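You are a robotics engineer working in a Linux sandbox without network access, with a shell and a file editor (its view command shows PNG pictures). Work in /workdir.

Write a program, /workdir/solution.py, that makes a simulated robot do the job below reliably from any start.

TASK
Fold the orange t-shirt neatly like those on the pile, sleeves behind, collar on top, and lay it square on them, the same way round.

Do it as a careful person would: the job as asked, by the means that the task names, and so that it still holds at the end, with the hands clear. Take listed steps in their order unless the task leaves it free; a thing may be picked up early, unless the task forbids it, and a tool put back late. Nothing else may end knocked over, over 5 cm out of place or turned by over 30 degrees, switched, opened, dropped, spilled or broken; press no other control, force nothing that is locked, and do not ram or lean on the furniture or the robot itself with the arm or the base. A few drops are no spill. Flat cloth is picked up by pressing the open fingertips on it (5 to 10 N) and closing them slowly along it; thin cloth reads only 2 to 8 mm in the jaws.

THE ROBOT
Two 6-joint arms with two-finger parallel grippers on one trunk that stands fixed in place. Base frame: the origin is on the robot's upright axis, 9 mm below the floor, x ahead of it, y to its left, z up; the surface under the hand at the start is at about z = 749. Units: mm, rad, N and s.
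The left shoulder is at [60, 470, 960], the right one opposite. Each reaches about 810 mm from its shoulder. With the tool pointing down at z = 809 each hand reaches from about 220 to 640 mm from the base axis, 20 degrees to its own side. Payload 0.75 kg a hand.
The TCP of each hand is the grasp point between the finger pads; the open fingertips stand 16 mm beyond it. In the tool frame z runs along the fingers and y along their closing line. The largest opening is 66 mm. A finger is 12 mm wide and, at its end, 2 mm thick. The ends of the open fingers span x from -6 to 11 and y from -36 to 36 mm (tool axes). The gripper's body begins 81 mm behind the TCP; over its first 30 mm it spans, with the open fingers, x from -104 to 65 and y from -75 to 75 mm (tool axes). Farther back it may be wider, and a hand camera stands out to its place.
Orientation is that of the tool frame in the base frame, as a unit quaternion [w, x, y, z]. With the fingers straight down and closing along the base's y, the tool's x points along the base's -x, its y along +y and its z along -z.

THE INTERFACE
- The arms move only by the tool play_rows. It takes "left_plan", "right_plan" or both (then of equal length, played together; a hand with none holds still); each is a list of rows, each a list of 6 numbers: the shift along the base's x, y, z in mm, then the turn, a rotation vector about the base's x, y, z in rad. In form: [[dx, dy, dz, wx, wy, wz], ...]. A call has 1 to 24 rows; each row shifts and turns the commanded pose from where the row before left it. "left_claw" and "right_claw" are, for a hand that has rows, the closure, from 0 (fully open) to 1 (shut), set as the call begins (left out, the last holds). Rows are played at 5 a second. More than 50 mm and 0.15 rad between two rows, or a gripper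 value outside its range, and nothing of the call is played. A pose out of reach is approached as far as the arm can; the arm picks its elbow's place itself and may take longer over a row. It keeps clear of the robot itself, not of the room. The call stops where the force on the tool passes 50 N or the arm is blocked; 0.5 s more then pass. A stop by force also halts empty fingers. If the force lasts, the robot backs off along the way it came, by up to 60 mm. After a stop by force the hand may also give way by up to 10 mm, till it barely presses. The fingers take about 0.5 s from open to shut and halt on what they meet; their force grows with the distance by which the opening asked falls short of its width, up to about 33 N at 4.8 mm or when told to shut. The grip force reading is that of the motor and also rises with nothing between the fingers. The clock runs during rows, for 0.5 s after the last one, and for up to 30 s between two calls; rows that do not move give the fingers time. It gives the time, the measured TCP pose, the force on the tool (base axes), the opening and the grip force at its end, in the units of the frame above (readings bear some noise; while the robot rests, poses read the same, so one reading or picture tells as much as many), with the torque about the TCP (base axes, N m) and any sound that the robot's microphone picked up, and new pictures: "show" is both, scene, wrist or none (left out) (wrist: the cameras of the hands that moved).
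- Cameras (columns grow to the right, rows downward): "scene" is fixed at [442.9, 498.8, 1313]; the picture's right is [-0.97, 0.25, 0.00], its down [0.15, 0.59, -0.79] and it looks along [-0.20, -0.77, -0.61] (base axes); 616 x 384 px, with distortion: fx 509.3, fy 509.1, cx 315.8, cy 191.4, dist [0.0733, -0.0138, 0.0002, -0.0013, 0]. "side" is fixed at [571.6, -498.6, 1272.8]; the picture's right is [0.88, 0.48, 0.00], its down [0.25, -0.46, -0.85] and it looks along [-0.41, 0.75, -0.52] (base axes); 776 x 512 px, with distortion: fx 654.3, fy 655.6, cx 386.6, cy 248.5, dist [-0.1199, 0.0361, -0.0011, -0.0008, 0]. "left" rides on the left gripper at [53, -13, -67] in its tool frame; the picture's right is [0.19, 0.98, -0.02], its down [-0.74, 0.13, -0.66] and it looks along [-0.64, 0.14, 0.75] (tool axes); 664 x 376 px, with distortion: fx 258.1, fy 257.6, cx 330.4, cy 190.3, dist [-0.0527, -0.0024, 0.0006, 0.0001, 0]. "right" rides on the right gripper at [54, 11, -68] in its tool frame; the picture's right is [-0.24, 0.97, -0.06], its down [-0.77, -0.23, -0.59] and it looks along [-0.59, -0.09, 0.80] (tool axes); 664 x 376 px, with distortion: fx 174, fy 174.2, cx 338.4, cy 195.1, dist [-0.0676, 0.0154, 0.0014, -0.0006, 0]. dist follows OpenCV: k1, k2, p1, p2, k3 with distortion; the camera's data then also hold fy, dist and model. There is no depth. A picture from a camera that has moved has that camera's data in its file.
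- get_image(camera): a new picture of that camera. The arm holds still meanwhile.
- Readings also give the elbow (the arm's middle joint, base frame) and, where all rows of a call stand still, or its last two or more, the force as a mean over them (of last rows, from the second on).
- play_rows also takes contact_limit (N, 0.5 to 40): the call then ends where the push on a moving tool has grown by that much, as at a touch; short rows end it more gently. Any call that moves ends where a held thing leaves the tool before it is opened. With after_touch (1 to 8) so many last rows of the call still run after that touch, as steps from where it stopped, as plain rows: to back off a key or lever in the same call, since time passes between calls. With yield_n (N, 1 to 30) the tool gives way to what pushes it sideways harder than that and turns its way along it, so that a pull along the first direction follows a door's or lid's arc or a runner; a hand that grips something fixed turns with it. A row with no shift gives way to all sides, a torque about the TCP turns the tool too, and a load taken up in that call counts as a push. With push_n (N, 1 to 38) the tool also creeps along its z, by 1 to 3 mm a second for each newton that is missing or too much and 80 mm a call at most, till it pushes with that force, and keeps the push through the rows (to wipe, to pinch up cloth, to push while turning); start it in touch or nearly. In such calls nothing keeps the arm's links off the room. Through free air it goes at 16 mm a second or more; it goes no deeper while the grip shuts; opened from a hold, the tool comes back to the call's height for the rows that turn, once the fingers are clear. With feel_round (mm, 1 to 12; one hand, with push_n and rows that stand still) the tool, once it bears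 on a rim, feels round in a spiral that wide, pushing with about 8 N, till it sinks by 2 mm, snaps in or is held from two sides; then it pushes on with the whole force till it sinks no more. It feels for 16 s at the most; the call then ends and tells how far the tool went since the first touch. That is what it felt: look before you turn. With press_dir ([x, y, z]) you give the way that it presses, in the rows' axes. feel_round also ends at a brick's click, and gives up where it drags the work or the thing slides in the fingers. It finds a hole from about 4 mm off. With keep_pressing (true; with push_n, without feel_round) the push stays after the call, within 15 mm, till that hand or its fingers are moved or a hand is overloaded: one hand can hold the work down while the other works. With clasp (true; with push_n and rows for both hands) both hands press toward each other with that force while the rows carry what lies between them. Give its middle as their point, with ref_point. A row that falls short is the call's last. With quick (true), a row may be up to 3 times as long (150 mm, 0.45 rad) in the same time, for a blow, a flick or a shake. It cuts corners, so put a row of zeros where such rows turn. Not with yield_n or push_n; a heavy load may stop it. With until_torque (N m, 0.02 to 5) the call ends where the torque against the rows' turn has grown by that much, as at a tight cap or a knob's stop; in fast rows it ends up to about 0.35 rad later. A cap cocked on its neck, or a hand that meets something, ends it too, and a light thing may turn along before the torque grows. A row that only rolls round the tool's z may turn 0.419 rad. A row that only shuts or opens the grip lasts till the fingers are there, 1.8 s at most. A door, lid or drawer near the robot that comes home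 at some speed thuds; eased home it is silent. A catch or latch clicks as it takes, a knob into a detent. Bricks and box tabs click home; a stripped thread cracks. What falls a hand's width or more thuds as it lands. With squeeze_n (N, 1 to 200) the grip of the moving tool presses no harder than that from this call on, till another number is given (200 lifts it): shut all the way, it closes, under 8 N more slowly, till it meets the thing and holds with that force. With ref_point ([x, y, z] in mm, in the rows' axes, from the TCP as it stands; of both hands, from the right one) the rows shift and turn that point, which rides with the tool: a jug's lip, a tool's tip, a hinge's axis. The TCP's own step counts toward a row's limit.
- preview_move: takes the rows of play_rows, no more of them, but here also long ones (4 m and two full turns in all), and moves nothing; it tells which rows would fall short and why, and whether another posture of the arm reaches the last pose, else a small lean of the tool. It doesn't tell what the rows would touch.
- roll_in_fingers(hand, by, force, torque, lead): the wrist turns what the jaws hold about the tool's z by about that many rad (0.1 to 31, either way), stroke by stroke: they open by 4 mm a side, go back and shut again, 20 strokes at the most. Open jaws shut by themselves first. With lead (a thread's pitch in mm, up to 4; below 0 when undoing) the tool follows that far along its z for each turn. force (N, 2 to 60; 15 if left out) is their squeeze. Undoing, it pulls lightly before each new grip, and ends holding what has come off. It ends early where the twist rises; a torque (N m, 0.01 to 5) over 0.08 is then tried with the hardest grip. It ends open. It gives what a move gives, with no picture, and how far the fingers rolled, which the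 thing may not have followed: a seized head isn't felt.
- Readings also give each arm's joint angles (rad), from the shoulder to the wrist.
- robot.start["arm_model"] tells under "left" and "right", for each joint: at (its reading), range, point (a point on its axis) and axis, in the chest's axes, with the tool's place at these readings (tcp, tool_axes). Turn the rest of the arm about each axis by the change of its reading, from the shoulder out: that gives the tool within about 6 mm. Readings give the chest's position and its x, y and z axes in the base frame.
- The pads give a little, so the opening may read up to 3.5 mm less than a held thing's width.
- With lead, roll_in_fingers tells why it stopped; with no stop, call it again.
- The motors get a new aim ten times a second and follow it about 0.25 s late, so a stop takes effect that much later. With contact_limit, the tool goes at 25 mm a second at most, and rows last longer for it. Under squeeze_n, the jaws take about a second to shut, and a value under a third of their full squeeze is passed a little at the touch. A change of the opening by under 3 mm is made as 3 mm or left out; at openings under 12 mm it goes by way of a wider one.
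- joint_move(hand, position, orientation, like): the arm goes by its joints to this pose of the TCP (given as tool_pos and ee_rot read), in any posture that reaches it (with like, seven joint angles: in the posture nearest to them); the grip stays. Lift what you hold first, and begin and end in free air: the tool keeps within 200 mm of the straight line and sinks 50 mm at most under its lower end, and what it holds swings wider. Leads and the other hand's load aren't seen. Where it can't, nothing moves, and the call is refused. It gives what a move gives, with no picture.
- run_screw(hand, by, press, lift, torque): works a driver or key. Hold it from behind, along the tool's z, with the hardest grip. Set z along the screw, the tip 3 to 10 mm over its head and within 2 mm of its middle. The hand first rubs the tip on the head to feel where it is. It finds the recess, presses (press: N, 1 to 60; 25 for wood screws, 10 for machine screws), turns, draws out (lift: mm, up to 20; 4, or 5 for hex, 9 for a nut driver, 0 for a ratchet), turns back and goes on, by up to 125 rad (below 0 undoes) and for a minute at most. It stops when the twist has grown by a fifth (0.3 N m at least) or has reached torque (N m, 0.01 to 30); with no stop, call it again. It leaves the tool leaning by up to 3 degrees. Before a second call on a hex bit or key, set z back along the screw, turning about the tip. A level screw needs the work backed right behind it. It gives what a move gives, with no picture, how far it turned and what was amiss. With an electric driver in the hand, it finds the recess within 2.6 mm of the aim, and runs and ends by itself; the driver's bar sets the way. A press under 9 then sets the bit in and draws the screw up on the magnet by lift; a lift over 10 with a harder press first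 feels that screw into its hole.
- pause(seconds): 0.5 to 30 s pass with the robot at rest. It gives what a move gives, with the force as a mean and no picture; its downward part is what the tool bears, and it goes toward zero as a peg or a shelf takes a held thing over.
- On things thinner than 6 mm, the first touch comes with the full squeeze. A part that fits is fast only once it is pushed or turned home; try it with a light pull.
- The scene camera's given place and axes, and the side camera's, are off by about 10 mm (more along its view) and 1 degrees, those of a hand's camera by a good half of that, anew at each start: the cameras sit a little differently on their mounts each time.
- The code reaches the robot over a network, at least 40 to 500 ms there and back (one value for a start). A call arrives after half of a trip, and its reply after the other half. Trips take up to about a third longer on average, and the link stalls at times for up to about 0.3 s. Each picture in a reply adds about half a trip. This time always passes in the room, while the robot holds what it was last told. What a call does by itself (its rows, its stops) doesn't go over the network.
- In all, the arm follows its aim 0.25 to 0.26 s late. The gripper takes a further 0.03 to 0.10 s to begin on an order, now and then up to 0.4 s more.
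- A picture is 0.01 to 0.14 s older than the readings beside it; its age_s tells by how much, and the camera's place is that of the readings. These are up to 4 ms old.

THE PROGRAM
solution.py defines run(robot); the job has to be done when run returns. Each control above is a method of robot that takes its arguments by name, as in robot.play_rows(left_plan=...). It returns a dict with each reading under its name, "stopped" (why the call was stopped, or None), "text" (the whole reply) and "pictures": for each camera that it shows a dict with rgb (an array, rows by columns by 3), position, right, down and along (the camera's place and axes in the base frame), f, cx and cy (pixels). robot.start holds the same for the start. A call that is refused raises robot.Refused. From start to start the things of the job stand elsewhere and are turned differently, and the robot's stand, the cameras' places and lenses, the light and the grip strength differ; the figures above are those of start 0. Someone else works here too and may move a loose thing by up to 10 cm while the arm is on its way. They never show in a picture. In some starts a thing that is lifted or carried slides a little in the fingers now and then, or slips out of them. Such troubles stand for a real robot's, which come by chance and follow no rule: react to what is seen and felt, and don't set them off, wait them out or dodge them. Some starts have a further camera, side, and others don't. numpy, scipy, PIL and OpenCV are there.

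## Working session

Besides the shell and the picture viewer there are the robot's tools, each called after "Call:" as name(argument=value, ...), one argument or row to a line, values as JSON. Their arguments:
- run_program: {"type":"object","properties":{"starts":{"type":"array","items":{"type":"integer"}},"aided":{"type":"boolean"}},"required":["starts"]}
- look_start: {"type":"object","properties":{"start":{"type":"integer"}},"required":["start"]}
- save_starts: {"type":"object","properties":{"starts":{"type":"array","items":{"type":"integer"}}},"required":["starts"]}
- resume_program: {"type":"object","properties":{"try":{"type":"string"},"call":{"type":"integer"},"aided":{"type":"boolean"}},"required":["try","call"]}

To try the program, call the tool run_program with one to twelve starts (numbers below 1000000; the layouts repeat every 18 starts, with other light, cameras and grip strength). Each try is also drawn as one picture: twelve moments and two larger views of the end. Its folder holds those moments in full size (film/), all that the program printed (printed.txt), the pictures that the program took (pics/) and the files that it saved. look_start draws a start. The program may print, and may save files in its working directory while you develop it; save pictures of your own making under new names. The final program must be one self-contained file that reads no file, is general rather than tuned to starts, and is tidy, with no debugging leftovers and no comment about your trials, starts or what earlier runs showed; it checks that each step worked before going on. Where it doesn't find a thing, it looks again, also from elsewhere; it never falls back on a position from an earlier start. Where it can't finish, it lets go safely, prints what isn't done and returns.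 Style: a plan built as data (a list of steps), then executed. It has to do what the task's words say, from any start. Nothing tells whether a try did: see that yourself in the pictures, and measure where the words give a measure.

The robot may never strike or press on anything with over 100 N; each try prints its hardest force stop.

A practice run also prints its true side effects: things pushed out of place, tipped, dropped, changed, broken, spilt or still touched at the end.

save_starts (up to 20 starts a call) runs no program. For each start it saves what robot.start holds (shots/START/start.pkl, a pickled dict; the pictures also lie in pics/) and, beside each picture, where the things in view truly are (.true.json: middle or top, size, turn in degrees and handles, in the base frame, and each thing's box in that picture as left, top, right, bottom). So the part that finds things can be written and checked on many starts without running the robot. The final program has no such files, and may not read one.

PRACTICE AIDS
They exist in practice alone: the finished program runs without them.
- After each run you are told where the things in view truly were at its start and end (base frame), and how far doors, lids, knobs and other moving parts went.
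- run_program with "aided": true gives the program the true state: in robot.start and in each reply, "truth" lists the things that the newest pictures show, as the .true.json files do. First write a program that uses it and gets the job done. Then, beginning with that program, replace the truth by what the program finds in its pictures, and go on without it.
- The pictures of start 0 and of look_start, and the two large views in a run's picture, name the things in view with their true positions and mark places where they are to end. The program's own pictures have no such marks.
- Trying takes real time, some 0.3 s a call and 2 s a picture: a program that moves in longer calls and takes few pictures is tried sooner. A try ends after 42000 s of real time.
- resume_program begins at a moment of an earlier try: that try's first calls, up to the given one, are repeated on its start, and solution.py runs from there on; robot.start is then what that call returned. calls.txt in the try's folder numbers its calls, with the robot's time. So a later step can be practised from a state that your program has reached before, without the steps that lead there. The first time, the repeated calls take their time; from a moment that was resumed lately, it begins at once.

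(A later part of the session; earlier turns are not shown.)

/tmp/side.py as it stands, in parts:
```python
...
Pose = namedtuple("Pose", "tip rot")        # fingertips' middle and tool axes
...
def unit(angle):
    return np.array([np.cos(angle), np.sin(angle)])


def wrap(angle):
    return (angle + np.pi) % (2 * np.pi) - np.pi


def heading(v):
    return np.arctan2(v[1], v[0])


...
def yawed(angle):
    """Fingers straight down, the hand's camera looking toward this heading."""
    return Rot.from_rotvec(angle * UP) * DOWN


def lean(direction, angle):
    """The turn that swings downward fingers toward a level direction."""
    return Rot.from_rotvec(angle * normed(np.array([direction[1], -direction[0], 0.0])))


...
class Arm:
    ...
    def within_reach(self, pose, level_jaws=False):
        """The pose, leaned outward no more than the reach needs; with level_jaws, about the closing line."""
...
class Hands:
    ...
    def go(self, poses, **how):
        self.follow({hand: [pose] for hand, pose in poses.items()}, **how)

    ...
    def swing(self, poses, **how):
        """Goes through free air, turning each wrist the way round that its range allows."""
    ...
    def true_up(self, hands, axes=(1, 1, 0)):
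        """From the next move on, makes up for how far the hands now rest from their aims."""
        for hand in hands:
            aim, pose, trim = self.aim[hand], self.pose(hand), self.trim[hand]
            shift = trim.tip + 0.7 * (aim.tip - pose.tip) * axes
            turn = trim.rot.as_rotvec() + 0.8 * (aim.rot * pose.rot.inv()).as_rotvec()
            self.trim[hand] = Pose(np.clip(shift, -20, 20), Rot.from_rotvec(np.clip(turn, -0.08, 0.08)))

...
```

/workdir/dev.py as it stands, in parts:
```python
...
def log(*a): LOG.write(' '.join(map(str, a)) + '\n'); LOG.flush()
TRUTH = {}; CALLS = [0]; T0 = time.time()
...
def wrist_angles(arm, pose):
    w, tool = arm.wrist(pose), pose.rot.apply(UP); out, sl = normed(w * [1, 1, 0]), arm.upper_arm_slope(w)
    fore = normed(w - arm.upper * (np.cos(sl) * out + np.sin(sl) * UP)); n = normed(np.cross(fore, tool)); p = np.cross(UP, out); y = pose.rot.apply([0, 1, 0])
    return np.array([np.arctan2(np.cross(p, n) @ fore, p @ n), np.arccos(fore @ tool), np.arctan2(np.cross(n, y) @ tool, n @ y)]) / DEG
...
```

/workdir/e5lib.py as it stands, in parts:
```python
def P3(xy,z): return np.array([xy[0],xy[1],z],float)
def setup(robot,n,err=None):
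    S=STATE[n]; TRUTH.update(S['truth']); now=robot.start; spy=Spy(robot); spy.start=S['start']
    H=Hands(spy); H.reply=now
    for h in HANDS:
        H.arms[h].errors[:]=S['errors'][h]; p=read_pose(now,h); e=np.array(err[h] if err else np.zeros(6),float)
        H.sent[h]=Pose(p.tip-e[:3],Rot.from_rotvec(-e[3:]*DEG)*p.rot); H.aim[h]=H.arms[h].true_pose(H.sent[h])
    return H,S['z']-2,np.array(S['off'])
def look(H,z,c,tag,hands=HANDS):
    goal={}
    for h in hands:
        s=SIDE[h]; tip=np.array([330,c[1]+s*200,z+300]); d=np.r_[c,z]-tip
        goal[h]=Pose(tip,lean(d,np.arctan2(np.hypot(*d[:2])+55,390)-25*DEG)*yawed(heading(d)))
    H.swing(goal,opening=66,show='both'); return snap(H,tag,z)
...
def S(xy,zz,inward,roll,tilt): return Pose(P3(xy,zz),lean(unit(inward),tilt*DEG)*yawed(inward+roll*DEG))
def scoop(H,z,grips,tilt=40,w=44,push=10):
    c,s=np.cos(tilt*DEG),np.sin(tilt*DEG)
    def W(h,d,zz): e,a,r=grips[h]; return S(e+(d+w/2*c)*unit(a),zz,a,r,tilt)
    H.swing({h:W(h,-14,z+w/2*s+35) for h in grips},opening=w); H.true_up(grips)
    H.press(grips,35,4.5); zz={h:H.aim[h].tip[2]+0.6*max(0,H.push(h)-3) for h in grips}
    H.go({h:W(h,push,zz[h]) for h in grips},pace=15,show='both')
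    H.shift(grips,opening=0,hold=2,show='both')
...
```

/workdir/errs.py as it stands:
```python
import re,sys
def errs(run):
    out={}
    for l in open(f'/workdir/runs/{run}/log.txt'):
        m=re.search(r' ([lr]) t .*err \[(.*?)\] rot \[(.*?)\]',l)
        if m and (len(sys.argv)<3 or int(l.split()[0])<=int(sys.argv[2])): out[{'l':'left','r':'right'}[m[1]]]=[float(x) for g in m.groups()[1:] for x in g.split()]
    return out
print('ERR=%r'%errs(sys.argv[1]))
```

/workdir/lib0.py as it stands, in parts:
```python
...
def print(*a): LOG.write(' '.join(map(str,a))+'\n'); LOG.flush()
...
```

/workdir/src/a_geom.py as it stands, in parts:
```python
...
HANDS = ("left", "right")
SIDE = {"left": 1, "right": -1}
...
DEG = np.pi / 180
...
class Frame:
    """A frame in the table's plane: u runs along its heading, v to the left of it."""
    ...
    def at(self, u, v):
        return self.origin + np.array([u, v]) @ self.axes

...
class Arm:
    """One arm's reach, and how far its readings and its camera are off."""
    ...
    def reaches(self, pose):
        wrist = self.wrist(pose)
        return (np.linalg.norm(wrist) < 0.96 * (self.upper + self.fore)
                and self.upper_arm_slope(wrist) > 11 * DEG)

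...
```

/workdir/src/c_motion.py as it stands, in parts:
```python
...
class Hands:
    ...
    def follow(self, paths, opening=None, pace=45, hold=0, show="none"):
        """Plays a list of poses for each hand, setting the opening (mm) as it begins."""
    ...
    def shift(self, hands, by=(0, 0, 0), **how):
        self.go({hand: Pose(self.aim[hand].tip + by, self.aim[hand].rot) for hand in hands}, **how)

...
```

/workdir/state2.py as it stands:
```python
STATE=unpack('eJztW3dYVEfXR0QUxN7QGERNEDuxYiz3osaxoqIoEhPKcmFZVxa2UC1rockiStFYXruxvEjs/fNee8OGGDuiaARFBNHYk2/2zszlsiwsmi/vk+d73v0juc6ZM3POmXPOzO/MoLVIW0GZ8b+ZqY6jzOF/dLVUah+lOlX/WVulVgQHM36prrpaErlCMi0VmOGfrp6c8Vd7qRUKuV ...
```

```bash
cd /workdir && cat util.py looks.py crop.py mont.py lg t_cal.py e4.py; ls runs runs/016_start2 runs/016_start2/pics; cat shots/2/pics/000_scene.true.json 2>/dev/null | head -150; ls shots/2 shots/2/pics
```

```text
import cv2, numpy as np, pickle, json, glob, os
def proj(cam, P):
    P=np.asarray(P,float)
    R=np.array([cam['right'],cam['down'],cam['along']],float)
    q=(P-np.asarray(cam['position']))@R.T
    z=np.maximum(q[...,2],1e-3)
    x=q[...,0]/z; y=q[...,1]/z
    k1,k2,p1,p2,k3=cam['dist']
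    r2=x*x+y*y
    g=1+k1*r2+k2*r2*r2+k3*r2**3
    xd=x*g+2*p1*x*y+p2*(r2+2*x*x); yd=y*g+p1*(r2+2*y*y)+2*p2*x*y
    ok=(q[...,2]>1)&(1+3*k1*r2+5*k2*r2*r2>0.1)&(r2<9)
    return np.stack([cam['f']*xd+cam['cx'],cam['fy']*yd+cam['cy']],-1),ok
def ortho(cam,z,x0=100,x1=900,y0=-750,y1=550,s=1.0):
    # picture up = +x, picture left = +y
    xs=np.arange(x1,x0,-s); ys=np.arange(y1,y0,-s)
    X,Y=np.meshgrid(xs,ys,indexing='ij')
    uv,ok=proj(cam,np.stack([X,Y,X*0+z],-1))
    uv[~ok]=-10
    return cv2.remap(cam['rgb'],uv[...,0].astype('f4'),uv[...,1].astype('f4'),cv2.INTER_CUBIC)
def start(s): return pickle.load(open(f'/workdir/shots/{s}/start.pkl','rb'))
def truth(s):
    seen={}
    for f in glob.glob(f'/workdir/shots/{s}/pics/*.true.json'):
        for o in json.load(open(f))['things']: seen[o['name']]=o
    return seen
def loadpic(png):
    c=json.load(open(png[:-4]+'.json')); c['rgb']=cv2.imread(png)[...,::-1].copy(); return c
import sys
from util import *
run=sys.argv[1]; tags=sys.argv[2].split(','); S=float(sys.argv[3]); half=[float(x) for x in sys.argv[4].split(',')]
cols=[]
for d in sorted(glob.glob(f'runs/{run}_*'),key=lambda d:int(d.split('start')[1].split('_')[0])):
    col=[]
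    for t in tags:
        t,c=t.split(':')
        try: pics,T,z=pickle.load(open(f'{d}/look_{t}.pkl','rb'))
        except Exception: col.append(np.zeros((len(np.arange(0,2*half[0],S)),len(np.arange(0,2*half[1],S)),3),'u1')); continue
        o=T['orange t-shirt']; x,y,zz=o['centre']
        im=ortho(pics[{'l':'left','r':'right','s':'scene'}[c]],zz,x-half[0],x+half[0],y-half[1],y+half[1],S)[...,::-1].copy()
        cv2.putText(im,d.split('start')[1]+':'+t,(3,16),0,0.55,(255,0,0),2); col.append(im)
    cols.append(np.vstack(col))
n=int(sys.argv[5]) if len(sys.argv)>5 else len(cols)
while len(cols)%n: cols.append(cols[0]*0)
cv2.imwrite('v/m.png',np.vstack([np.hstack(cols[i:i+n]) for i in range(0,len(cols),n)]))
"""crop.py COLS W files: crops each picture round the orange cloth"""
import sys,cv2,numpy as np,os
exec(open('/workdir/src/a_geom.py').read()+open('/workdir/src/b_vision.py').read())
cols,w=int(sys.argv[1]),int(sys.argv[2]); ims=[]
for f in sys.argv[3:]:
    im=cv2.imread(f); m=orange_mask(im[...,::-1])&(im[...,2]>2.6*im[...,0].astype(float)); l,n=ndimage.label(m)
    if n:
        m=l==np.bincount(l.ravel())[1:].argmax()+1; y,x=np.nonzero(m); cx,cy=(x.min()+x.max())/2,(y.min()+y.max())/2
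        s=max(np.ptp(x),np.ptp(y)*4/3)*1.25+30
    else: cx,cy,s=im.shape[1]/2,im.shape[0]/2,im.shape[1]
    k=w/s; im=cv2.warpAffine(im,np.array([[k,0,w/2-k*cx],[0,k,w*3/8-k*cy]]),(w,w*3//4),flags=cv2.INTER_CUBIC)
    p=f.split('/'); cv2.putText(im,(p[-3].split('start')[1]+':' if len(p)>2 else '')+p[-1][:-4],(3,14),0,0.45,(255,0,0),2); ims.append(im)
while len(ims)%cols: ims.append(ims[0]*0)
cv2.imwrite('/workdir/v/m.png',np.vstack([np.hstack(ims[i:i+cols]) for i in range(0,len(ims),cols)]))
import sys,cv2,numpy as np,glob,os
def mont(files,out,cols=3,w=560):
    ims=[]
    for f in files:
        im=cv2.imread(f); im=cv2.resize(im,(w,int(w*0.6)),interpolation=cv2.INTER_AREA)
        cv2.putText(im,os.path.basename(f)[:-4],(5,18),0,0.55,(0,255,255),2); ims.append(im)
    while len(ims)%cols: ims.append(ims[0]*0)
    cv2.imwrite(out,np.vstack([np.hstack(ims[i:i+cols]) for i in range(0,len(ims),cols)]))
if __name__=='__main__':
    mont(sys.argv[3:],'/workdir/v/m.png',int(sys.argv[1]),int(sys.argv[2]))
#!/bin/sh
sed -E 's/\.0([],])/\1/g; s/\. / /g; s/\.\]/]/g; s/ +/ /g; s/\[ /[/g; s/<run//; s/<<module>//; s/ t [0-9.]+//; s/ rot \[[^]]*\]//; s/ [0-9]+$//; s/, /,/g' "$1" | cut -c1-${2:-260}
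import pickle,glob,time,sys
exec(open('src/a_geom.py').read()+open('src/b_vision.py').read())
np.set_printoptions(suppress=True,precision=1,linewidth=220)
use=eval(sys.argv[1]); ims=[]
for d in sorted(glob.glob('runs/005_*')):
    data=pickle.load(open(d+'/cal.pkl','rb')); st=data[0][0]; o=data[0][1]['orange t-shirt']
    arms={h:Arm(st,h) for h in HANDS}; t0=time.time()
    def sight(i):
        r=data[i][0]; out=[]
        for c,p in r['pictures'].items():
            v=View(c,p,arms[c],read_pose(r,c)) if c in arms else View(c,p)
            ry=v.edge_rays(v.blobs_near(orange_mask(v.rgb),742,(460,60),380),6)
            if len(ry)>20: out.append((v,ry))
        return out
    S=sum([sight(i) for i in use],[])
    f,m=place_outline(np.vstack([v.on_plane(r,742)[0] for v,r in S]),shirt_outline(1),np.arange(0,360,45)*DEG)
    f,z,sc,mm=calibrate(arms.values(),S,f,742); t=time.time()-t0
    T=sum([sight(i) for i in range(15) if i not in use],[])
    e=[np.median(abs(outline_distance(shirt_outline(sc),f.local(v.on_plane(r,z)[0])))) for v,r in T]
    oc=np.array(o['own_corners'])[:,:2]
    print(d[9:],'%.1fs'%t,'hem',f.origin-(oc[0]+oc[1])/2,'z %.1f'%(z-o['centre'][2]),(sc-1)*100,'fit %.1f %.1f'%(np.mean(mm),max(mm)),'test',np.mean(e or [0]).round(1),np.max(e or [0]).round(1),[a.errors[11:14] for a in arms.values()])
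    for v,_ in S[:4]:
        if v.arm:
            tp=v.arm.true_pose(v.read); im=v.rgb[...,::-1].copy(); im=(255*(im/255)**0.6).astype('u1')
            px=v.pixels(tp.tip+tp.rot.apply([[x,y,0] for x in(-4,4) for y in (-33,33)]))[0]
            for q in px: cv2.circle(im,tuple(q.round().astype(int).tolist()),2,(0,255,0),-1)
            c=px.mean(0).astype(int); ims.append(im[c[1]-60:c[1]+60,c[0]-125:c[0]+125])
cv2.imwrite('v/m.png',cv2.resize(np.vstack([np.hstack(ims[i:i+4]) for i in range(0,16,4)]),None,fx=1.5,fy=1.5))
def run(robot):
    import pickle
    A=Arms(robot); o=A.shirt(); f=frame(o); z=o['centre'][2]-2
    data=[]
    def keep(r): data.append(({k:v for k,v in r.items() if k!='text'},dict(A.truth)))
    keep(robot.start)
    # x, |y|, height, yaw (mirrored), lean forward
    for x,y,hh,yaw,ln in [(330,200,330,60,15),(420,250,330,90,15),(300,150,380,20,5),(260,130,260,0,10),(330,140,150,90,0),(330,140,150,0,0),(480,160,150,90,0),
                       (520,220,150,130,0),(540,240,250,150,10),(330,220,120,90,10),(300,140,120,45,0),(450,140,120,0,0),(450,140,200,-90,-25),(380,330,300,90,20)]:
        goal={}
        for h,s in (('left',1),('right',-1)):
            a=-s*rad(yaw); goal[h]=reach(h,[x,s*y+30,z+hh],lean(unit(a),rad(ln))*rz(a)*DOWN)
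        keep(swing(A,goal,show='wrist',hold=1))
    for c in ('scene','side'):
        data.append(({'pictures':{c:A.pic(c)}},dict(A.truth)))
    pickle.dump(data,open('cal.pkl','wb'))
runs:
002_start0
003_start0
003_start3
003_start4
003_start6
004_start0
004_start1
004_start14
004_start15
004_start2
004_start3
004_start4
004_start9
005_start0
005_start14
005_start15
005_start2
005_start3
005_start4
005_start5
005_start9
006_start2
007_start2
008_start2
009_start2
010_start2
011_start2
012_start2
013_start2
014_start2
015_start2
016_start2

runs/016_start2:
calls.txt
film
film.png
log.txt
look_hang.pkl
look_laid.pkl
look_mid.pkl
look_over.pkl
pics
printed.txt
solution.py

runs/016_start2/pics:
082_left.json
082_left.png
082_right.json
082_right.png
082_scene.json
082_scene.png
086_left.json
086_left.png
086_right.json
086_right.png
086_scene.json
086_scene.png
087_left.json
087_left.png
087_right.json
087_right.png
087_scene.json
087_scene.png
088_left.json
088_left.png
088_right.json
088_right.png
088_scene.json
088_scene.png
089_left.json
089_left.png
089_right.json
089_right.png
089_scene.json
089_scene.png
090_left.json
090_left.png
090_right.json
090_right.png
090_scene.json
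090_scene.png
091_left.json
091_left.png
091_right.json
091_right.png
091_scene.json
091_scene.png
094_left.json
094_left.png
094_right.json
094_right.png
094_scene.json
094_scene.png
{"time_s": 0.0, "things": [{"name": "orange t-shirt", "centre": [434.0, 71.0, 735.0], "corners": [[569.0, -172.0, 736.0], [528.0, 331.0, 736.0], [190.0, 218.0, 735.0], [217.0, -114.0, 735.0]], "top_z": 741.0, "own_corners": [[217.0, -114.0, 735.0], [190.0, 218.0, 735.0], [528.0, 331.0, 736.0], [569.0, -172.0, 736.0]], "lies_open": 1.0, "neck": [636.0, 87.0, 734.0], "box": [72, 187, 435, 391]}, {"name": "folded blue kids t-shirt", "centre": [395.0, -358.0, 763.0], "corners": [[310.0, -463.0, 765.0], [509.0, -418.0, 769.0], [448.0, -242.0, 770.0], [265.0, -332.0, 766.0]], "top_z": 773.0, "box": [376, 144, 501, 217]}]}shots/2:
pics
start.pkl

shots/2/pics:
000_left.json
000_left.png
000_left.true.json
000_right.json
000_right.png
000_right.true.json
000_scene.json
000_scene.png
000_scene.true.json
000_side.json
000_side.png
000_side.true.json
```

View /workdir/start0/pics/000_scene.png

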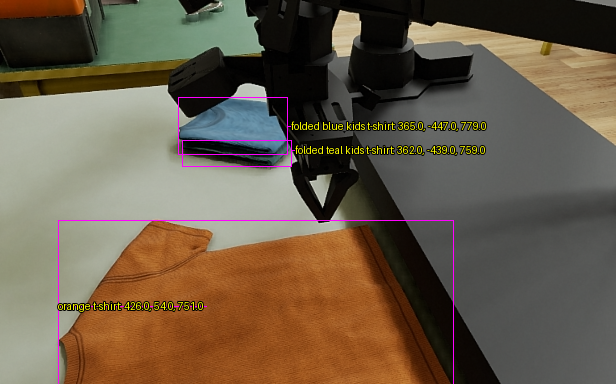

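```bash
cd /workdir && ls runs/009_start2/pics runs/014_start2/pics runs/015_start2/pics | grep png | tr '\n' ' '; python crop.py 3 500 runs/016_start2/pics/082_scene.png runs/016_start2/pics/087_scene.png runs/016_start2/pics/088_scene.png runs/016_start2/pics/089_scene.png runs/016_start2/pics/090_scene.png runs/016_start2/pics/091_scene.png runs/016_start2/pics/094_*.png
```

```text
046_left.png 046_right.png 046_scene.png 049_left.png 049_right.png 049_scene.png 050_left.png 050_right.png 050_scene.png 051_left.png 051_right.png 051_scene.png 052_left.png 052_right.png 052_scene.png 055_left.png 055_right.png 055_scene.png 060_left.png 060_right.png 060_scene.png 080_left.png 080_right.png 080_scene.png 083_left.png 083_right.png 083_scene.png 084_left.png 084_right.png 084_scene.png 085_left.png 085_right.png 085_scene.png 086_left.png 086_right.png 086_scene.png 087_left.png 087_right.png 087_scene.png 090_left.png 090_right.png 090_scene.png 081_left.png 081_right.png 081_scene.png 085_left.png 085_right.png 085_scene.png 086_left.png 086_right.png 086_scene.png 087_left.png 087_right.png 087_scene.png 088_left.png 088_right.png 088_scene.png 089_left.png 089_right.png 089_scene.png 090_left.png 090_right.png 090_scene.png 091_left.png 091_right.png 091_scene.png 094_left.png 094_right.png 094_scene.png 
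```

View /workdir/v/m.png

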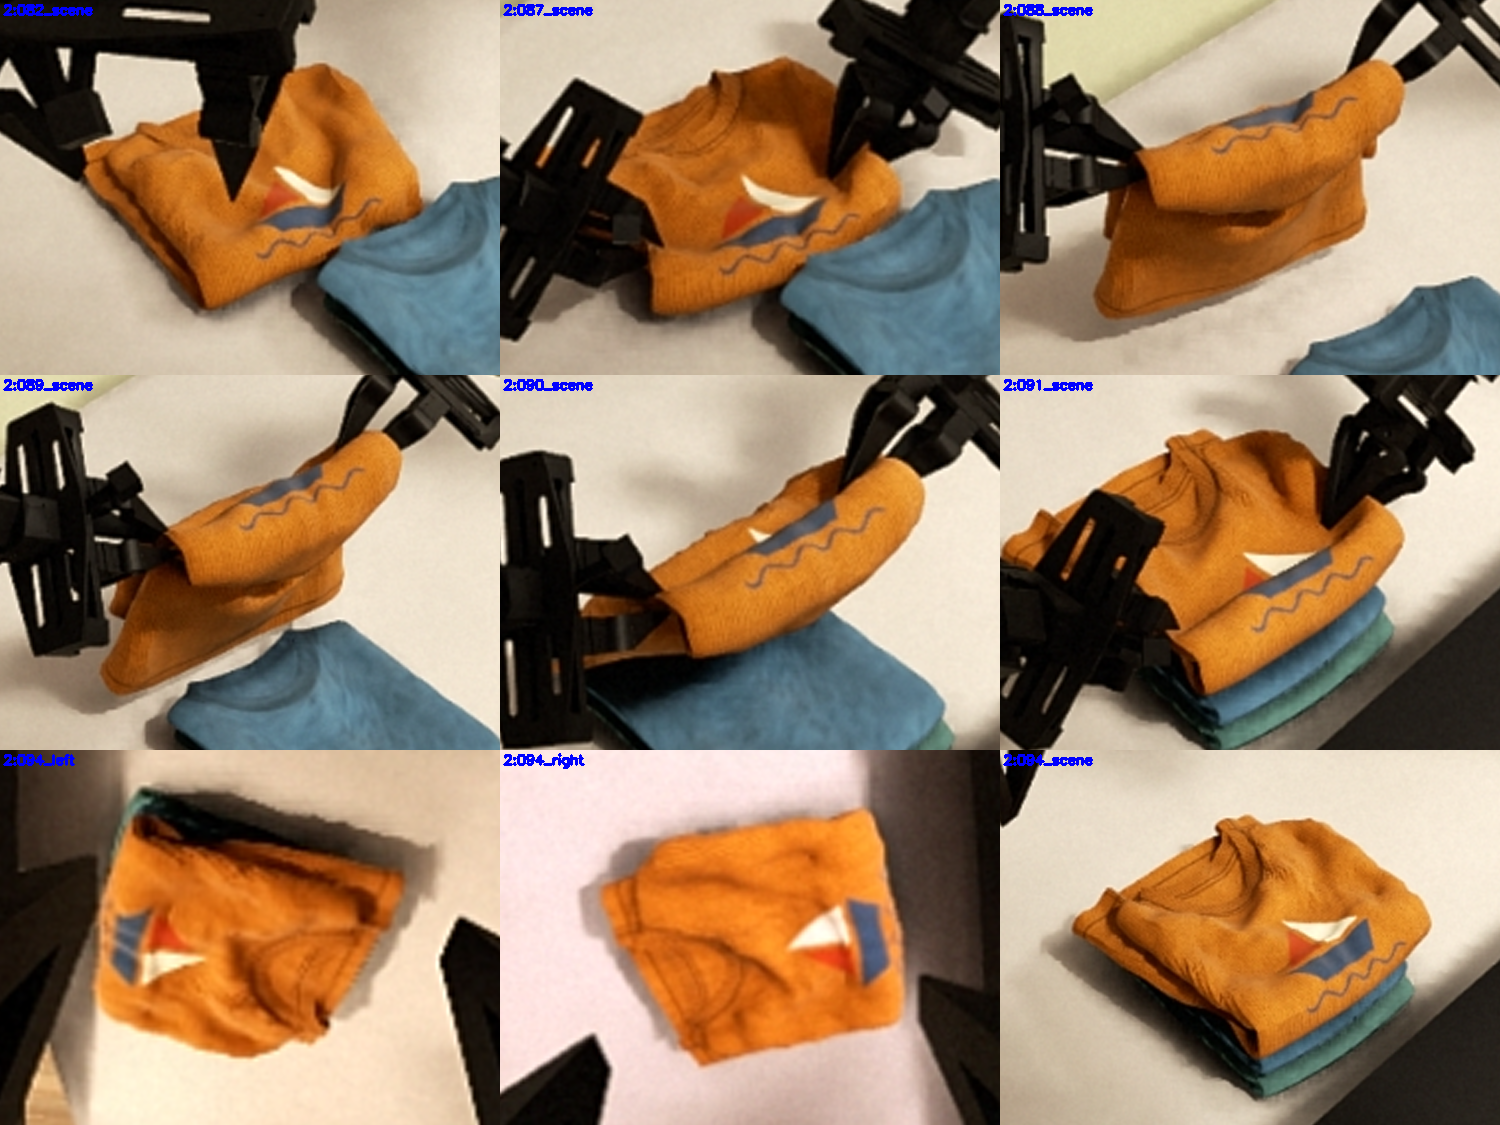

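```bash
cd /workdir && cat > t_wr.py <<'E'
import os,pickle
os.makedirs('/tmp/mock',exist_ok=True)
src=''.join(open(f).read() for f in ('src/a_geom.py','src/b_vision.py','src/c_motion.py','dev.py','e5lib.py'))
st=pickle.load(open('runs/005_start2/cal.pkl','rb'))[0][0]; os.chdir('/tmp/mock'); exec(src)
A=Arm(st,'left'); print(A.shoulder,A.upper,A.fore,A.hand,[np.round(np.array(r)/DEG) for r in st['arm_model']['left']['range']])
for roll in (-90,90):
  for tilt in (25,40):
    for skew in (-15,0,15,30):
        print(roll,tilt,skew,end=': ')
        for x in (250,330,420,510,610,650):
            p=S((x,75),733+18,(-90+skew)*DEG,roll,tilt); print(x,wrist_angles(A,p).round().astype(int),'' if A.reaches(p) else 'X',end=' ')
        print()
E
python t_wr.py; ./lg runs/009_start2/log.txt 170 | head -40
```

```text
[ 60.  469.9 959.9] 305.8375712694568 299.9362265549128 215.7481664496573 [array([-175.,  175.]), array([-104.,   70.]), array([0., 0.]), array([  2., 178.]), array([-175.,  175.]), array([-105.,  126.]), array([-175.,  175.])]
-90 25 -15: 250 [ -47   26 -179]  330 [-39  35 180]  420 [-32  46 178]  510 [-27  62 174]  610 [-24  83 169] X 650 [-25  84 170] X 
-90 25 0: 250 [-48  17 167]  330 [-40  26 166]  420 [-33  37 164]  510 [-27  51 161]  610 [-22  77 154] X 650 [-23  78 155] X 
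-90 25 15: 250 [-36  10 138]  330 [-34  18 145]  420 [-29  28 146]  510 [-24  41 145]  610 [-18  71 138] X 650 [-19  72 140] X 
-90 25 30: 250 [18  7 67]  330 [-11  12 105]  420 [-17  22 119]  510 [-17  34 124]  610 [-14  56 123] X 650 [-13  67 123] X 
-90 40 -15: 250 [ -87   32 -135]  330 [ -70   38 -147]  420 [ -56   47 -158]  510 [ -46   60 -170]  610 [-40  81 176] X 650 [-40  82 177] X 
-90 40 0: 250 [-114   25 -124]  330 [ -88   28 -143]  420 [ -67   35 -160]  510 [ -52   45 -174]  610 [-38  71 163] X 650 [-38  72 164] X 
-90 40 15: 250 [-150   20 -106]  330 [-117   19 -130]  420 [ -83   22 -159]  510 [ -59   31 -180]  610 [-41  47 161]  650 [-34  62 150] X 
-90 40 30: 250 [168  19 -83]  330 [-164   14 -101]  420 [-111   11 -146]  510 [-63  17 171]  610 [-38  32 148]  650 [-31  42 140] X 
90 25 -15: 250 [-47  26   1]  330 [-39  35   0]  420 [-32  46  -2]  510 [-27  62  -6]  610 [-24  83 -11] X 650 [-25  84 -10] X 
90 25 0: 250 [-48  17 -13]  330 [-40  26 -14]  420 [-33  37 -16]  510 [-27  51 -19]  610 [-22  77 -26] X 650 [-23  78 -25] X 
90 25 15: 250 [-36  10 -42]  330 [-34  18 -35]  420 [-29  28 -34]  510 [-24  41 -35]  610 [-18  71 -42] X 650 [-19  72 -40] X 
90 25 30: 250 [  18    7 -113]  330 [-11  12 -75]  420 [-17  22 -61]  510 [-17  34 -56]  610 [-14  56 -57] X 650 [-13  67 -57] X 
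90 40 -15: 250 [-87  32  45]  330 [-70  38  33]  420 [-56  47  22]  510 [-46  60  10]  610 [-40  81  -4] X 650 [-40  82  -3] X 
90 40 0: 250 [-114   25   56]  330 [-88  28  37]  420 [-67  35  20]  510 [-52  45   6]  610 [-38  71 -17] X 650 [-38  72 -16] X 
90 40 15: 250 [-150   20   74]  330 [-117   19   50]  420 [-83  22  21]  510 [-59  31   0]  610 [-41  47 -19]  650 [-34  62 -30] X 
90 40 30: 250 [168  19  97]  330 [-164   14   79]  420 [-111   11   34]  510 [-63  17  -9]  610 [-38  32 -32]  650 [-31  42 -40] X 
1 swing<edgegrip l aim [260 79 770] err [-3.5 9.3 -0.2] z [-0 -21 -98] q [10 39 -128] Fz 2.0 w 43.7
1 swing<edgegrip r aim [254 -76 770] err [-3 -9.7 1.4] z [2 21 -98] q [9 40 -122] Fz 0.2 w 44.0
2 press<edgegrip l aim [260 79 733] err [0.2 1 3.9] z [-0 -21 -98] q [12 32 -130] Fz 9.8 w 44.0
2 press<edgegrip r aim [254 -76 733] err [0.4 -1.1 4.9] z [2 21 -98] q [11 33 -126] Fz 10.2 w 44.4
3 shift<edgegrip l aim [260 79 729] err [1.1 -2.4 6.3] z [-0 -21 -98] q [13 31 -131] Fz 10.5 w 3.3
3 shift<edgegrip r aim [254 -76 729] err [2.8 4.1 7.9] z [2 21 -98] q [12 32 -127] Fz 8.7 w 3.3
4 run<_run_code l aim [348 74 842] err [-6.7 -2.6 -6.1] z [15 -36 -92] q [14 32 -41] Fz -1.4 w 3.3
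4 run<_run_code r aim [341 -78 842] err [-4.6 1.8 -8 ] z [18 34 -92] q [12 34 -36] Fz -1.8 w 3.3
5 run<_run_code l aim [524 66 844] err [-5.4 -4.5 -4.7] z [21 -40 -89] q [17 43 27] Fz 0.8 w 3.3
5 run<_run_code r aim [518 -85 844] err [-5.6 2.8 -5.5] z [25 38 -89] q [18 43 27] Fz 0.2 w 3.3
6 run<_run_code l aim [612 63 751] err [-7.9 -5.6 -5.9] z [33 -52 -79] q [32 32 32] Fz 3.8 w 3.3
6 run<_run_code r aim [606 -89 751] err [-4.3 7.9 -0.3] z [37 49 -79] q [36 30 28] Fz 2.9 w 3.0
7 shift l aim [612 63 751] err [-7 -5.9 -5.2] z [33 -52 -79] q [32 32 31] Fz -1.0 w 20.4
7 shift r aim [606 -89 751] err [-3.7 6.1 -1.5] z [37 49 -79] q [37 30 27] Fz 1.2 w 20.0
8 run<_run_code l aim [615 117 821] err [-3 -5.1 -18.1] z [33 -52 -79] q [36 36 25] Fz -3.6 w 20.4
8 run<_run_code r aim [604 -143 821] err [-3.2 4.4 -18.1] z [37 49 -79] q [39 34 22] Fz -2.6 w 20.0
9 swing<look l aim [330 200 1031] err [1.5 -0.1 -2.6] z [21 -20 -96] q [1 70 2] Fz 0.8 w 65.9
9 swing<look r aim [330 -200 1031] err [-0 -1.9 -6.3] z [21 20 -96] q [2 73 -1] Fz -2.7 w 65.9
 SHIRT folded {'centre': [528,-7,747],'corners': [[638,-110,741],[645,94,748],[441,94,745],[433,-94,737]],'top_z': 771,'own_corners': [[643,39,743],[635,-52,749],[536,-13
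```

```bash
cd /workdir && grep SHIRT runs/007_start2/log.txt | cut -c1-420; ./lg runs/007_start2/log.txt 170 | sed -n 14,30p; cat runs/007_start2/calls.txt | sed -n 26,36p | cut -c1-150; python - <<'E'
exec(open('/workdir/src/a_geom.py').read()); import pickle,zlib,base64
def unpack(s): return pickle.loads(zlib.decompress(base64.b64decode(s)))
exec(open('/workdir/state2.py').read()); print({k:(v['z'],v['off']) for k,v in STATE.items()})
E
python looks.py 007 turned:l,turned:r,turned:s 1.2 260,130 1; python -c "
import cv2; im=cv2.imread('/workdir/v/m.png'); import numpy as np; cv2.imwrite('/workdir/v/m.png',np.hstack(np.split(im,3)))"
```

```text
   SHIRT turned {'centre': [423.0, 0.0, 740.0], 'corners': [[639.0, -105.0, 734.0], [654.0, 78.0, 747.0], [230.0, 89.0, 736.0], [229.0, -83.0, 741.0]], 'top_z': 767.0, 'own_corners': [[646.0, 23.0, 743.0], [636.0, -51.0, 757.0], [322.0, 44.0, 746.0], [322.0, -17.0, 767.0]], 'lies_open': 0.53, 'neck': [224.0, 7.0, 734.0]}
7 swing<scoop<turnover l aim [622 72 782] err [-9.3 2.7 -9 ] z [21 -61 -77] F [-10.4,4.5,2.2] w 49.6
7 swing<scoop<turnover r aim [613 -102 782] err [-11.2 -1.6 -5.7] z [27 58 -77] F [-8.5,-3.5,1.4] w 50.0
8 press<scoop l aim [622 72 747] err [-0.3 -1.4 1.3] z [24 -62 -75] F [-9.7,5.8,8.1] w 49.2
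8 press<scoop r aim [613 -102 747] err [-0.7 2.6 2.3] z [27 58 -77] F [-8.4,-4,8.6] w 50.0
9 scoop<turnover l aim [638 62 751] err [0 0 0] z [34 -67 -66] F [-0.7,0,2.2] w 48.8 stopped in row 2 (left hand): the force on the tool passed its limit at 50 N (the rea
9 scoop<turnover r aim [629 -88 749] err [0 0 0] z [29 59 -75] F [11.5,5,-0.1] w 49.6 stopped in row 2 (left hand): the force on the tool passed its limit at 50 N (the re
26 53.6 s play_rows
27 56.0 s play_rows
28 57.4 s play_rows
29 58.2 s play_rows
30 63.2 s play_rows
31 64.2 s play_rows
32 67.7 s play_rows
33 70.8 s play_rows
34 72.1 s play_rows
35 73.3 s play_rows
{2: (732.6710178741638, [-1.4731583268006716, -2.8183354852618763]), 15: (742.640521329911, [1.1407418026290657, -2.4730833523751983]), 3: (750.0577465012705, [-6.452438623305056, -4.3902694727214]), 14: (746.1850550988759, [1.4739705935087386, -0.05004196644367198])}
```

View /workdir/v/m.png

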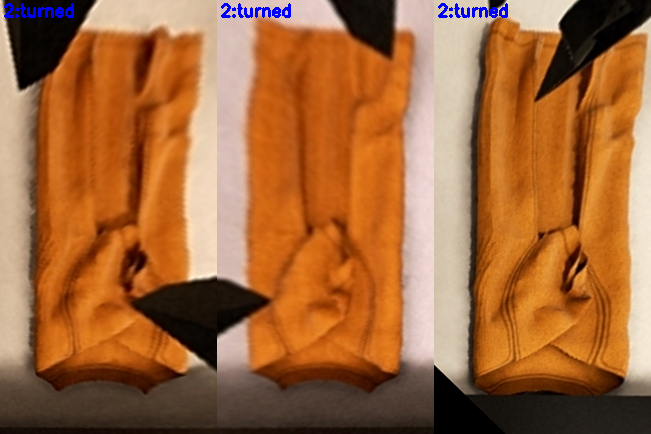

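```bash
cd /workdir && cat > e17.py <<'E'
def centre(name): return np.array([o for n,o in TRUTH.items() if name in n][0]['centre'][:2])
def run(robot):
    H,z,off=setup(robot,2,{'left': [-2.7, -0.3, -8.1, 0.3, 1.7, 0.1], 'right': [0.5, 2.9, -1.0, -0.2, 1.6, 0.7]})
    f=Frame((222.5,3),-2.4*DEG); L=423; half=91; u0=L-28; u1=34
    scoop(H,z,{h:(f.at(u0-14,SIDE[h]*half),f.angle-SIDE[h]*58*DEG,SIDE[h]*90) for h in HANDS},tilt=38,w=50,push=10)
    def W(h,t,v=74,dz=0):
        s=SIDE[h]
        return S(f.at(u0+(u1-u0)*(1-np.cos(np.pi*t))/2,s*v),z+18+6*t+125*np.sin(np.pi*t)+dz,f.angle-s*np.interp(t,(0,.7,1),(58,70,88))*DEG,s*np.interp(t,(0,.1,.75,1),(90,85,-75,-90)),np.interp(t,(0,.4,.75,1),(38,28,22,15)))
    T=np.linspace(0,1,19)[1:]
    for k in range(3): H.follow({h:[W(h,t) for t in T[6*k:6*k+6]] for h in HANDS},show='both')
    H.shift(HANDS,opening=20,hold=1)
    H.follow({h:[W(h,1,110,10),W(h,1,130,70)] for h in HANDS},pace=25)
    o=look(H,z,(340,0),'folded')
E
cat > mk <<'E'
#!/bin/sh
# mk EXPERIMENT [RUN [call]]
e=$1; shift
(cat src/a_geom.py src/b_vision.py src/c_motion.py dev.py state2.py e5lib.py; [ -n "$1" ] && python errs.py "$@"; cat $e) > solution.py
python mock.py && grep RISK /tmp/mock/log.txt
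E
chmod +x mk; ./mk e17.py
```

```text
(no output)
```

Call:
resume_program(
  try="007_start2",
  call=32,
  aided=true,
)

```text
start 2: the program ran to its end; ended at 94 s after 10 calls; force stops 0; side effects: none; picture: runs/017_start2/film.png
truly, at the start (base frame, mm): orange t-shirt middle [434.0, 71.0, 735.0], its own corners (two of the hem, then the upper outer ends) [[217.0, -114.0, 735.0], [190.0, 218.0, 735.0], [528.0, 331.0, 736.0], [569.0, -172.0, 736.0]], the middle of its top edge [636.0, 87.0, 734.0], 100% lying open; folded blue kids t-shirt middle [395.0, -358.0, 763.0]
truly, at the end (base frame, mm): orange t-shirt middle [339.0, 7.0, 747.0], its own corners (two of the hem, then the upper outer ends) [[248.0, 70.0, 745.0], [250.0, -84.0, 746.0], [322.0, 45.0, 745.0], [312.0, -18.0, 758.0]], the middle of its top edge [224.0, 7.0, 734.0], 30% lying open; folded blue kids t-shirt middle [395.0, -358.0, 763.0]; folded teal kids t-shirt middle [387.0, -355.0, 743.0]
truly, parts that move: socket switch turns from -7 (shut) to 7 (open) degrees: -7 at the start, -7 to -7 on the way, -7 at the end
```

```bash
cd /workdir && ./lg runs/017_start2/log.txt 330; python crop.py 4 400 runs/017_start2/pics/*scene.png $(ls runs/017_start2/pics/*left.png | tail -1)  $(ls runs/017_start2/pics/*right.png | tail -1)
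```

```text
1 swing<scoop l aim [610 73 781] err [-8.3 1.3 -7.8] z [30 -54 -79] q [31 37 40] Fz 2.5 w 49.6
1 swing<scoop r aim [603 -99 781] err [-9.7 -2.6 -5.1] z [35 51 -79] q [34 34 37] Fz 1.0 w 50.0
2 press<scoop l aim [610 73 746] err [-2 -1.3 0.8] z [30 -54 -79] q [34 35 37] Fz 8.8 w 49.6
2 press<scoop r aim [603 -99 746] err [-1.5 1.8 2.1] z [35 51 -79] q [38 32 33] Fz 8.7 w 50.0
3 scoop l aim [622 52 750] err [5.2 8.2 -3.1] z [31 -53 -79] q [28 39 45] Fz 6.4 w 49.6
3 scoop r aim [616 -79 749] err [4.6 -6.6 -1.6] z [35 51 -79] q [32 36 41] Fz 6.1 w 50.0
4 shift<scoop l aim [622 52 750] err [3.1 5.7 -7.7] z [31 -53 -79] q [29 39 45] Fz 2.4 w 3.3
4 shift<scoop r aim [616 -79 749] err [3.5 -4.4 -5.6] z [35 51 -79] q [31 36 41] Fz 2.4 w 2.2
5 run<_run_code l aim [530 64 859] err [2 -0.3 -15.9] z [20 -45 -87] q [22 48 -14] Fz -1.6 w 3.3
5 run<_run_code r aim [524 -84 859] err [3.3 -1.1 -16.5] z [24 43 -87] q [22 47 -13] Fz -2.6 w 2.2
6 run<_run_code l aim [350 72 861] err [4.5 1.3 -6.9] z [12 -38 -92] q [16 40 -87] Fz -1.1 w 3.3
6 run<_run_code r aim [344 -76 861] err [6.3 -2.9 -8.2] z [16 37 -92] q [13 40 -82] Fz -1.3 w 2.2
7 run<_run_code l aim [260 76 755] err [5.2 5.4 2.2] z [-0 -26 -97] q [17 33 -134] Fz 2.0 w 3.3
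7 run<_run_code r aim [253 -72 755] err [6 -7.5 1.2] z [2 26 -97] q [14 34 -128] Fz 1.1 w 2.2
8 shift l aim [260 76 755] err [4.1 5.2 0.2] z [-0 -26 -97] q [16 33 -134] Fz 1.2 w 20.4
8 shift r aim [253 -72 755] err [6.3 -6.5 0.9] z [2 26 -97] q [13 34 -128] Fz 1.9 w 20.4
9 run<_run_code l aim [262 131 825] err [1.9 -0.1 -4.8] z [-0 -26 -97] q [15 40 -138] Fz -3.1 w 20.4
9 run<_run_code r aim [251 -128 825] err [5.7 -0.8 -1.7] z [2 26 -97] q [13 40 -131] Fz -1.9 w 20.4
10 swing<look l aim [330 200 1031] err [-2.9 -1 -6.4] z [1 -14 -99] q [7 85 -46] Fz -2.2 w 65.9
10 swing<look r aim [330 -200 1031] err [-3.2 0.2 -5.8] z [1 14 -99] q [8 87 -49] Fz -2.4 w 65.9
 SHIRT folded {'centre': [339,7,747],'corners': [[429,-91,747],[429,97,746],[245,110,751],[231,-88,758]],'top_z': 779,'own_corners': [[248,70,745],[250,-84,746],[322,45,745],[312,-18,758]],'lies_open': 0.3,'neck': [224,7,734]}
```

View /workdir/v/m.png

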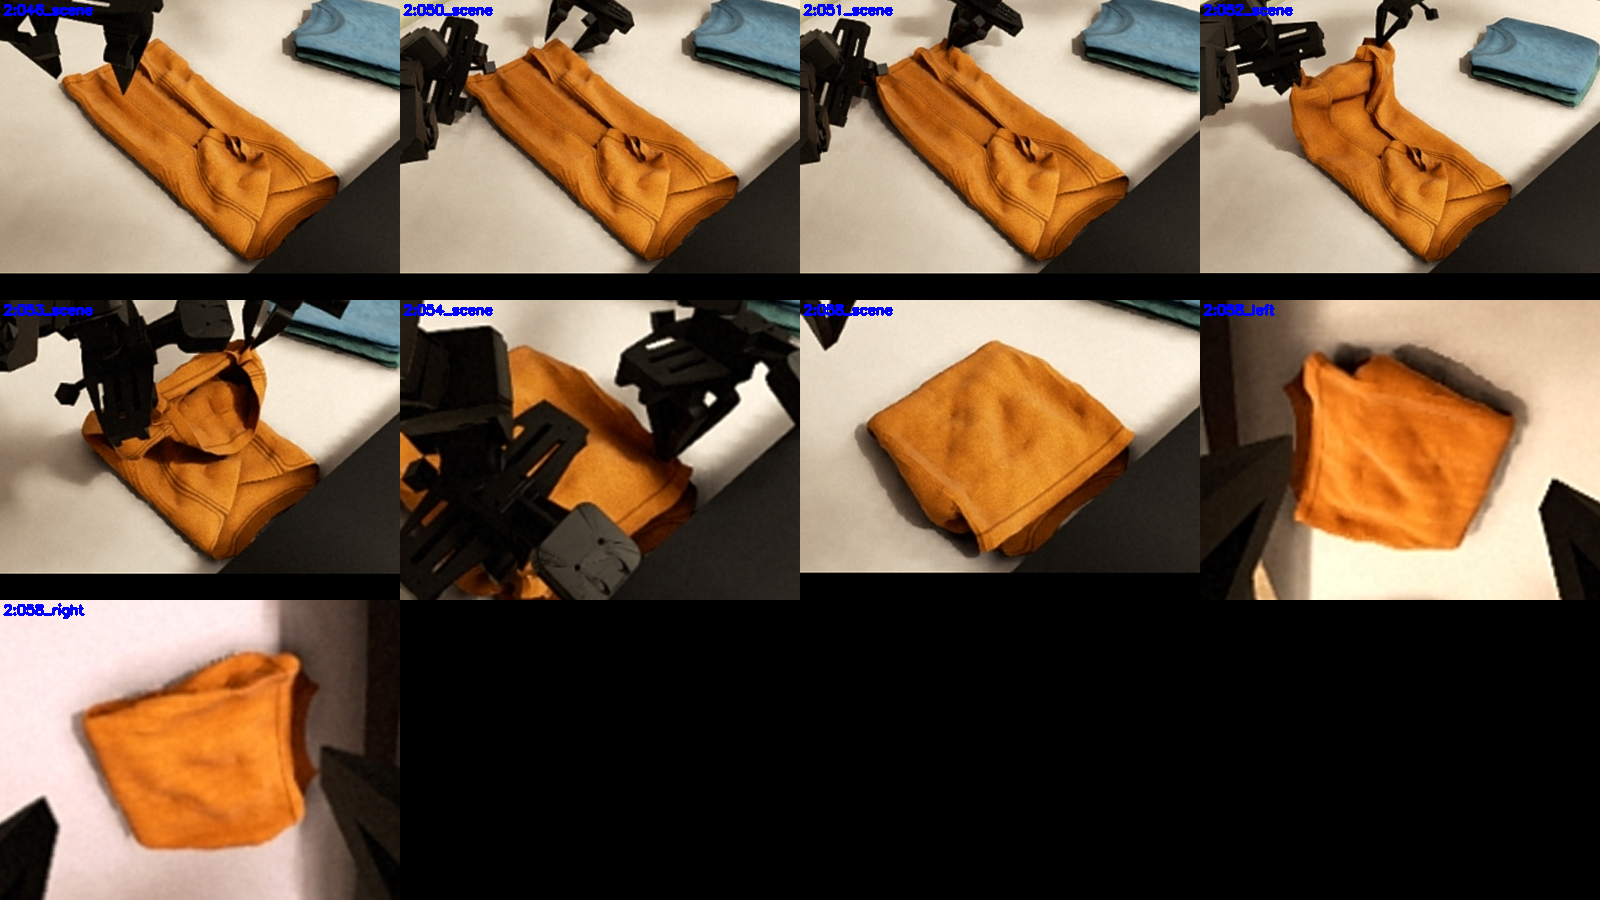

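```bash
cd /workdir && cat >> e5lib.py <<'E'
def thing(name): return [o for n,o in TRUTH.items() if name in n][0]
def centre(name): return np.array(thing(name)['centre'][:2])
def tframe(o,off,hint):
    c=np.array(o['corners'])[:,:2]+off; c=c[np.argsort(c@unit(hint))]; a=heading(c[2:].mean(0)-c[:2].mean(0)); return Frame(np.array(o['centre'][:2])+off,a)
def push(H,h,zz,f,g,yaw,opening=66,pace=30):
    da=wrap(g.angle-f.angle)
    def W(t,dz): return H.arms[h].within_reach(Pose(P3(f.origin+(g.origin-f.origin)*t,zz+dz),yawed(yaw+(t-1)*da)),True)
    H.swing({h:W(0,60)},opening=opening); H.true_up([h],(1,1,1))
    H.go({h:W(0,0)},pace=20)
    H.follow({h:[W(t,0) for t in np.linspace(0,1,9)[1:]]},pace=pace); H.true_up([h]); H.shift([h],show='scene')
    H.shift([h],(0,0,70))
def curve(keys,n=2):
    from scipy.interpolate import PchipInterpolator
    return PchipInterpolator(np.arange(len(keys)),np.array(keys,float))(np.arange(1,n*(len(keys)-1)+1)/n)
def sides(f,z,u,dz,v,skew,tilt,roll):
    return {h:S(f.at(u,SIDE[h]*v),z+dz,f.angle-SIDE[h]*(90-skew)*DEG,SIDE[h]*roll,tilt) for h in HANDS}
def play(H,f,z,rows,**how):
    P=[sides(f,z,*r) for r in rows]; H.follow({h:[p[h] for p in P] for h in HANDS},**how)
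E
cat > e18.py <<'E'
def run(robot):
    H,z,off=setup(robot,2,{'left': [-2.7, -0.3, -8.1, 0.3, 1.7, 0.1], 'right': [0.5, 2.9, -1.0, -0.2, 1.6, 0.7]})
    f=Frame((222.5,3),-2.4*DEG); L=423; half=91; u0=L-28; u1=40; m=(u0+u1)/2
    scoop(H,z,{h:(f.at(u0-14,SIDE[h]*half),f.angle-SIDE[h]*58*DEG,SIDE[h]*90) for h in HANDS},tilt=38,w=50,push=14)
    K=curve([(u0,18,68,32,38,90),(u0-15,75,72,30,38,75),(m+120,140,76,25,38,45),(m+60,182,78,18,38,15),(m,195,78,10,38,0),(m-40,170,78,5,36,0),(m-80,134,78,0,33,-8),(m-120,97,78,0,30,-25),(m-155,60,78,0,25,-55),(u1-4,28,78,2,18,-85)])
    for k in (K[:8],K[8:12],K[12:16],K[16:]): play(H,f,z,k,show='scene')
    H.shift(HANDS,opening=20,hold=1)
    play(H,f,z,[(u1-4,38,110,2,18,-85),(u1,100,130,2,12,-85)],pace=25)
    o=look(H,z,(340,0),'folded')
    pk=tframe(o,off,0); pile=Frame(centre('teal')+off,19*DEG)
    H.swing({'right':Pose(P3(pile.at(-70,0),z+260),yawed(pile.angle))})
    push(H,'left',z+6,pk,Frame((585,0),0),0)
    H.swing({'left':Pose(np.array([300,260,z+300]),lean((0.3,-1),.2)*yawed(-1.2))})
    push(H,'right',z+28,pile,Frame((335,0),0),0)
    o=look(H,z,(470,0),'near'); log(thing('blue kids'),thing('teal'))
E
./mk e18.py
```

```text
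(no output)
```

Call:
resume_program(
  try="007_start2",
  call=32,
  aided=true,
)

```text
start 2: the program ran to its end; ended at 117 s after 24 calls; force stops 0; side effects: kid pile was pushed out of place; picture: runs/018_start2/film.png
truly, at the start (base frame, mm): orange t-shirt middle [434.0, 71.0, 735.0], its own corners (two of the hem, then the upper outer ends) [[217.0, -114.0, 735.0], [190.0, 218.0, 735.0], [528.0, 331.0, 736.0], [569.0, -172.0, 736.0]], the middle of its top edge [636.0, 87.0, 734.0], 100% lying open; folded blue kids t-shirt middle [395.0, -358.0, 763.0]
truly, at the end (base frame, mm): orange t-shirt middle [578.0, -8.0, 745.0], its own corners (two of the hem, then the upper outer ends) [[517.0, 71.0, 744.0], [477.0, -73.0, 746.0], [569.0, 34.0, 744.0], [545.0, -27.0, 753.0]], the middle of its top edge [466.0, 19.0, 734.0], 32% lying open; folded blue kids t-shirt middle [348.0, -21.0, 762.0]; folded teal kids t-shirt middle [342.0, -19.0, 742.0]
truly, parts that move: socket switch turns from -7 (shut) to 7 (open) degrees: -7 at the start, -7 to -7 on the way, -7 at the end
```

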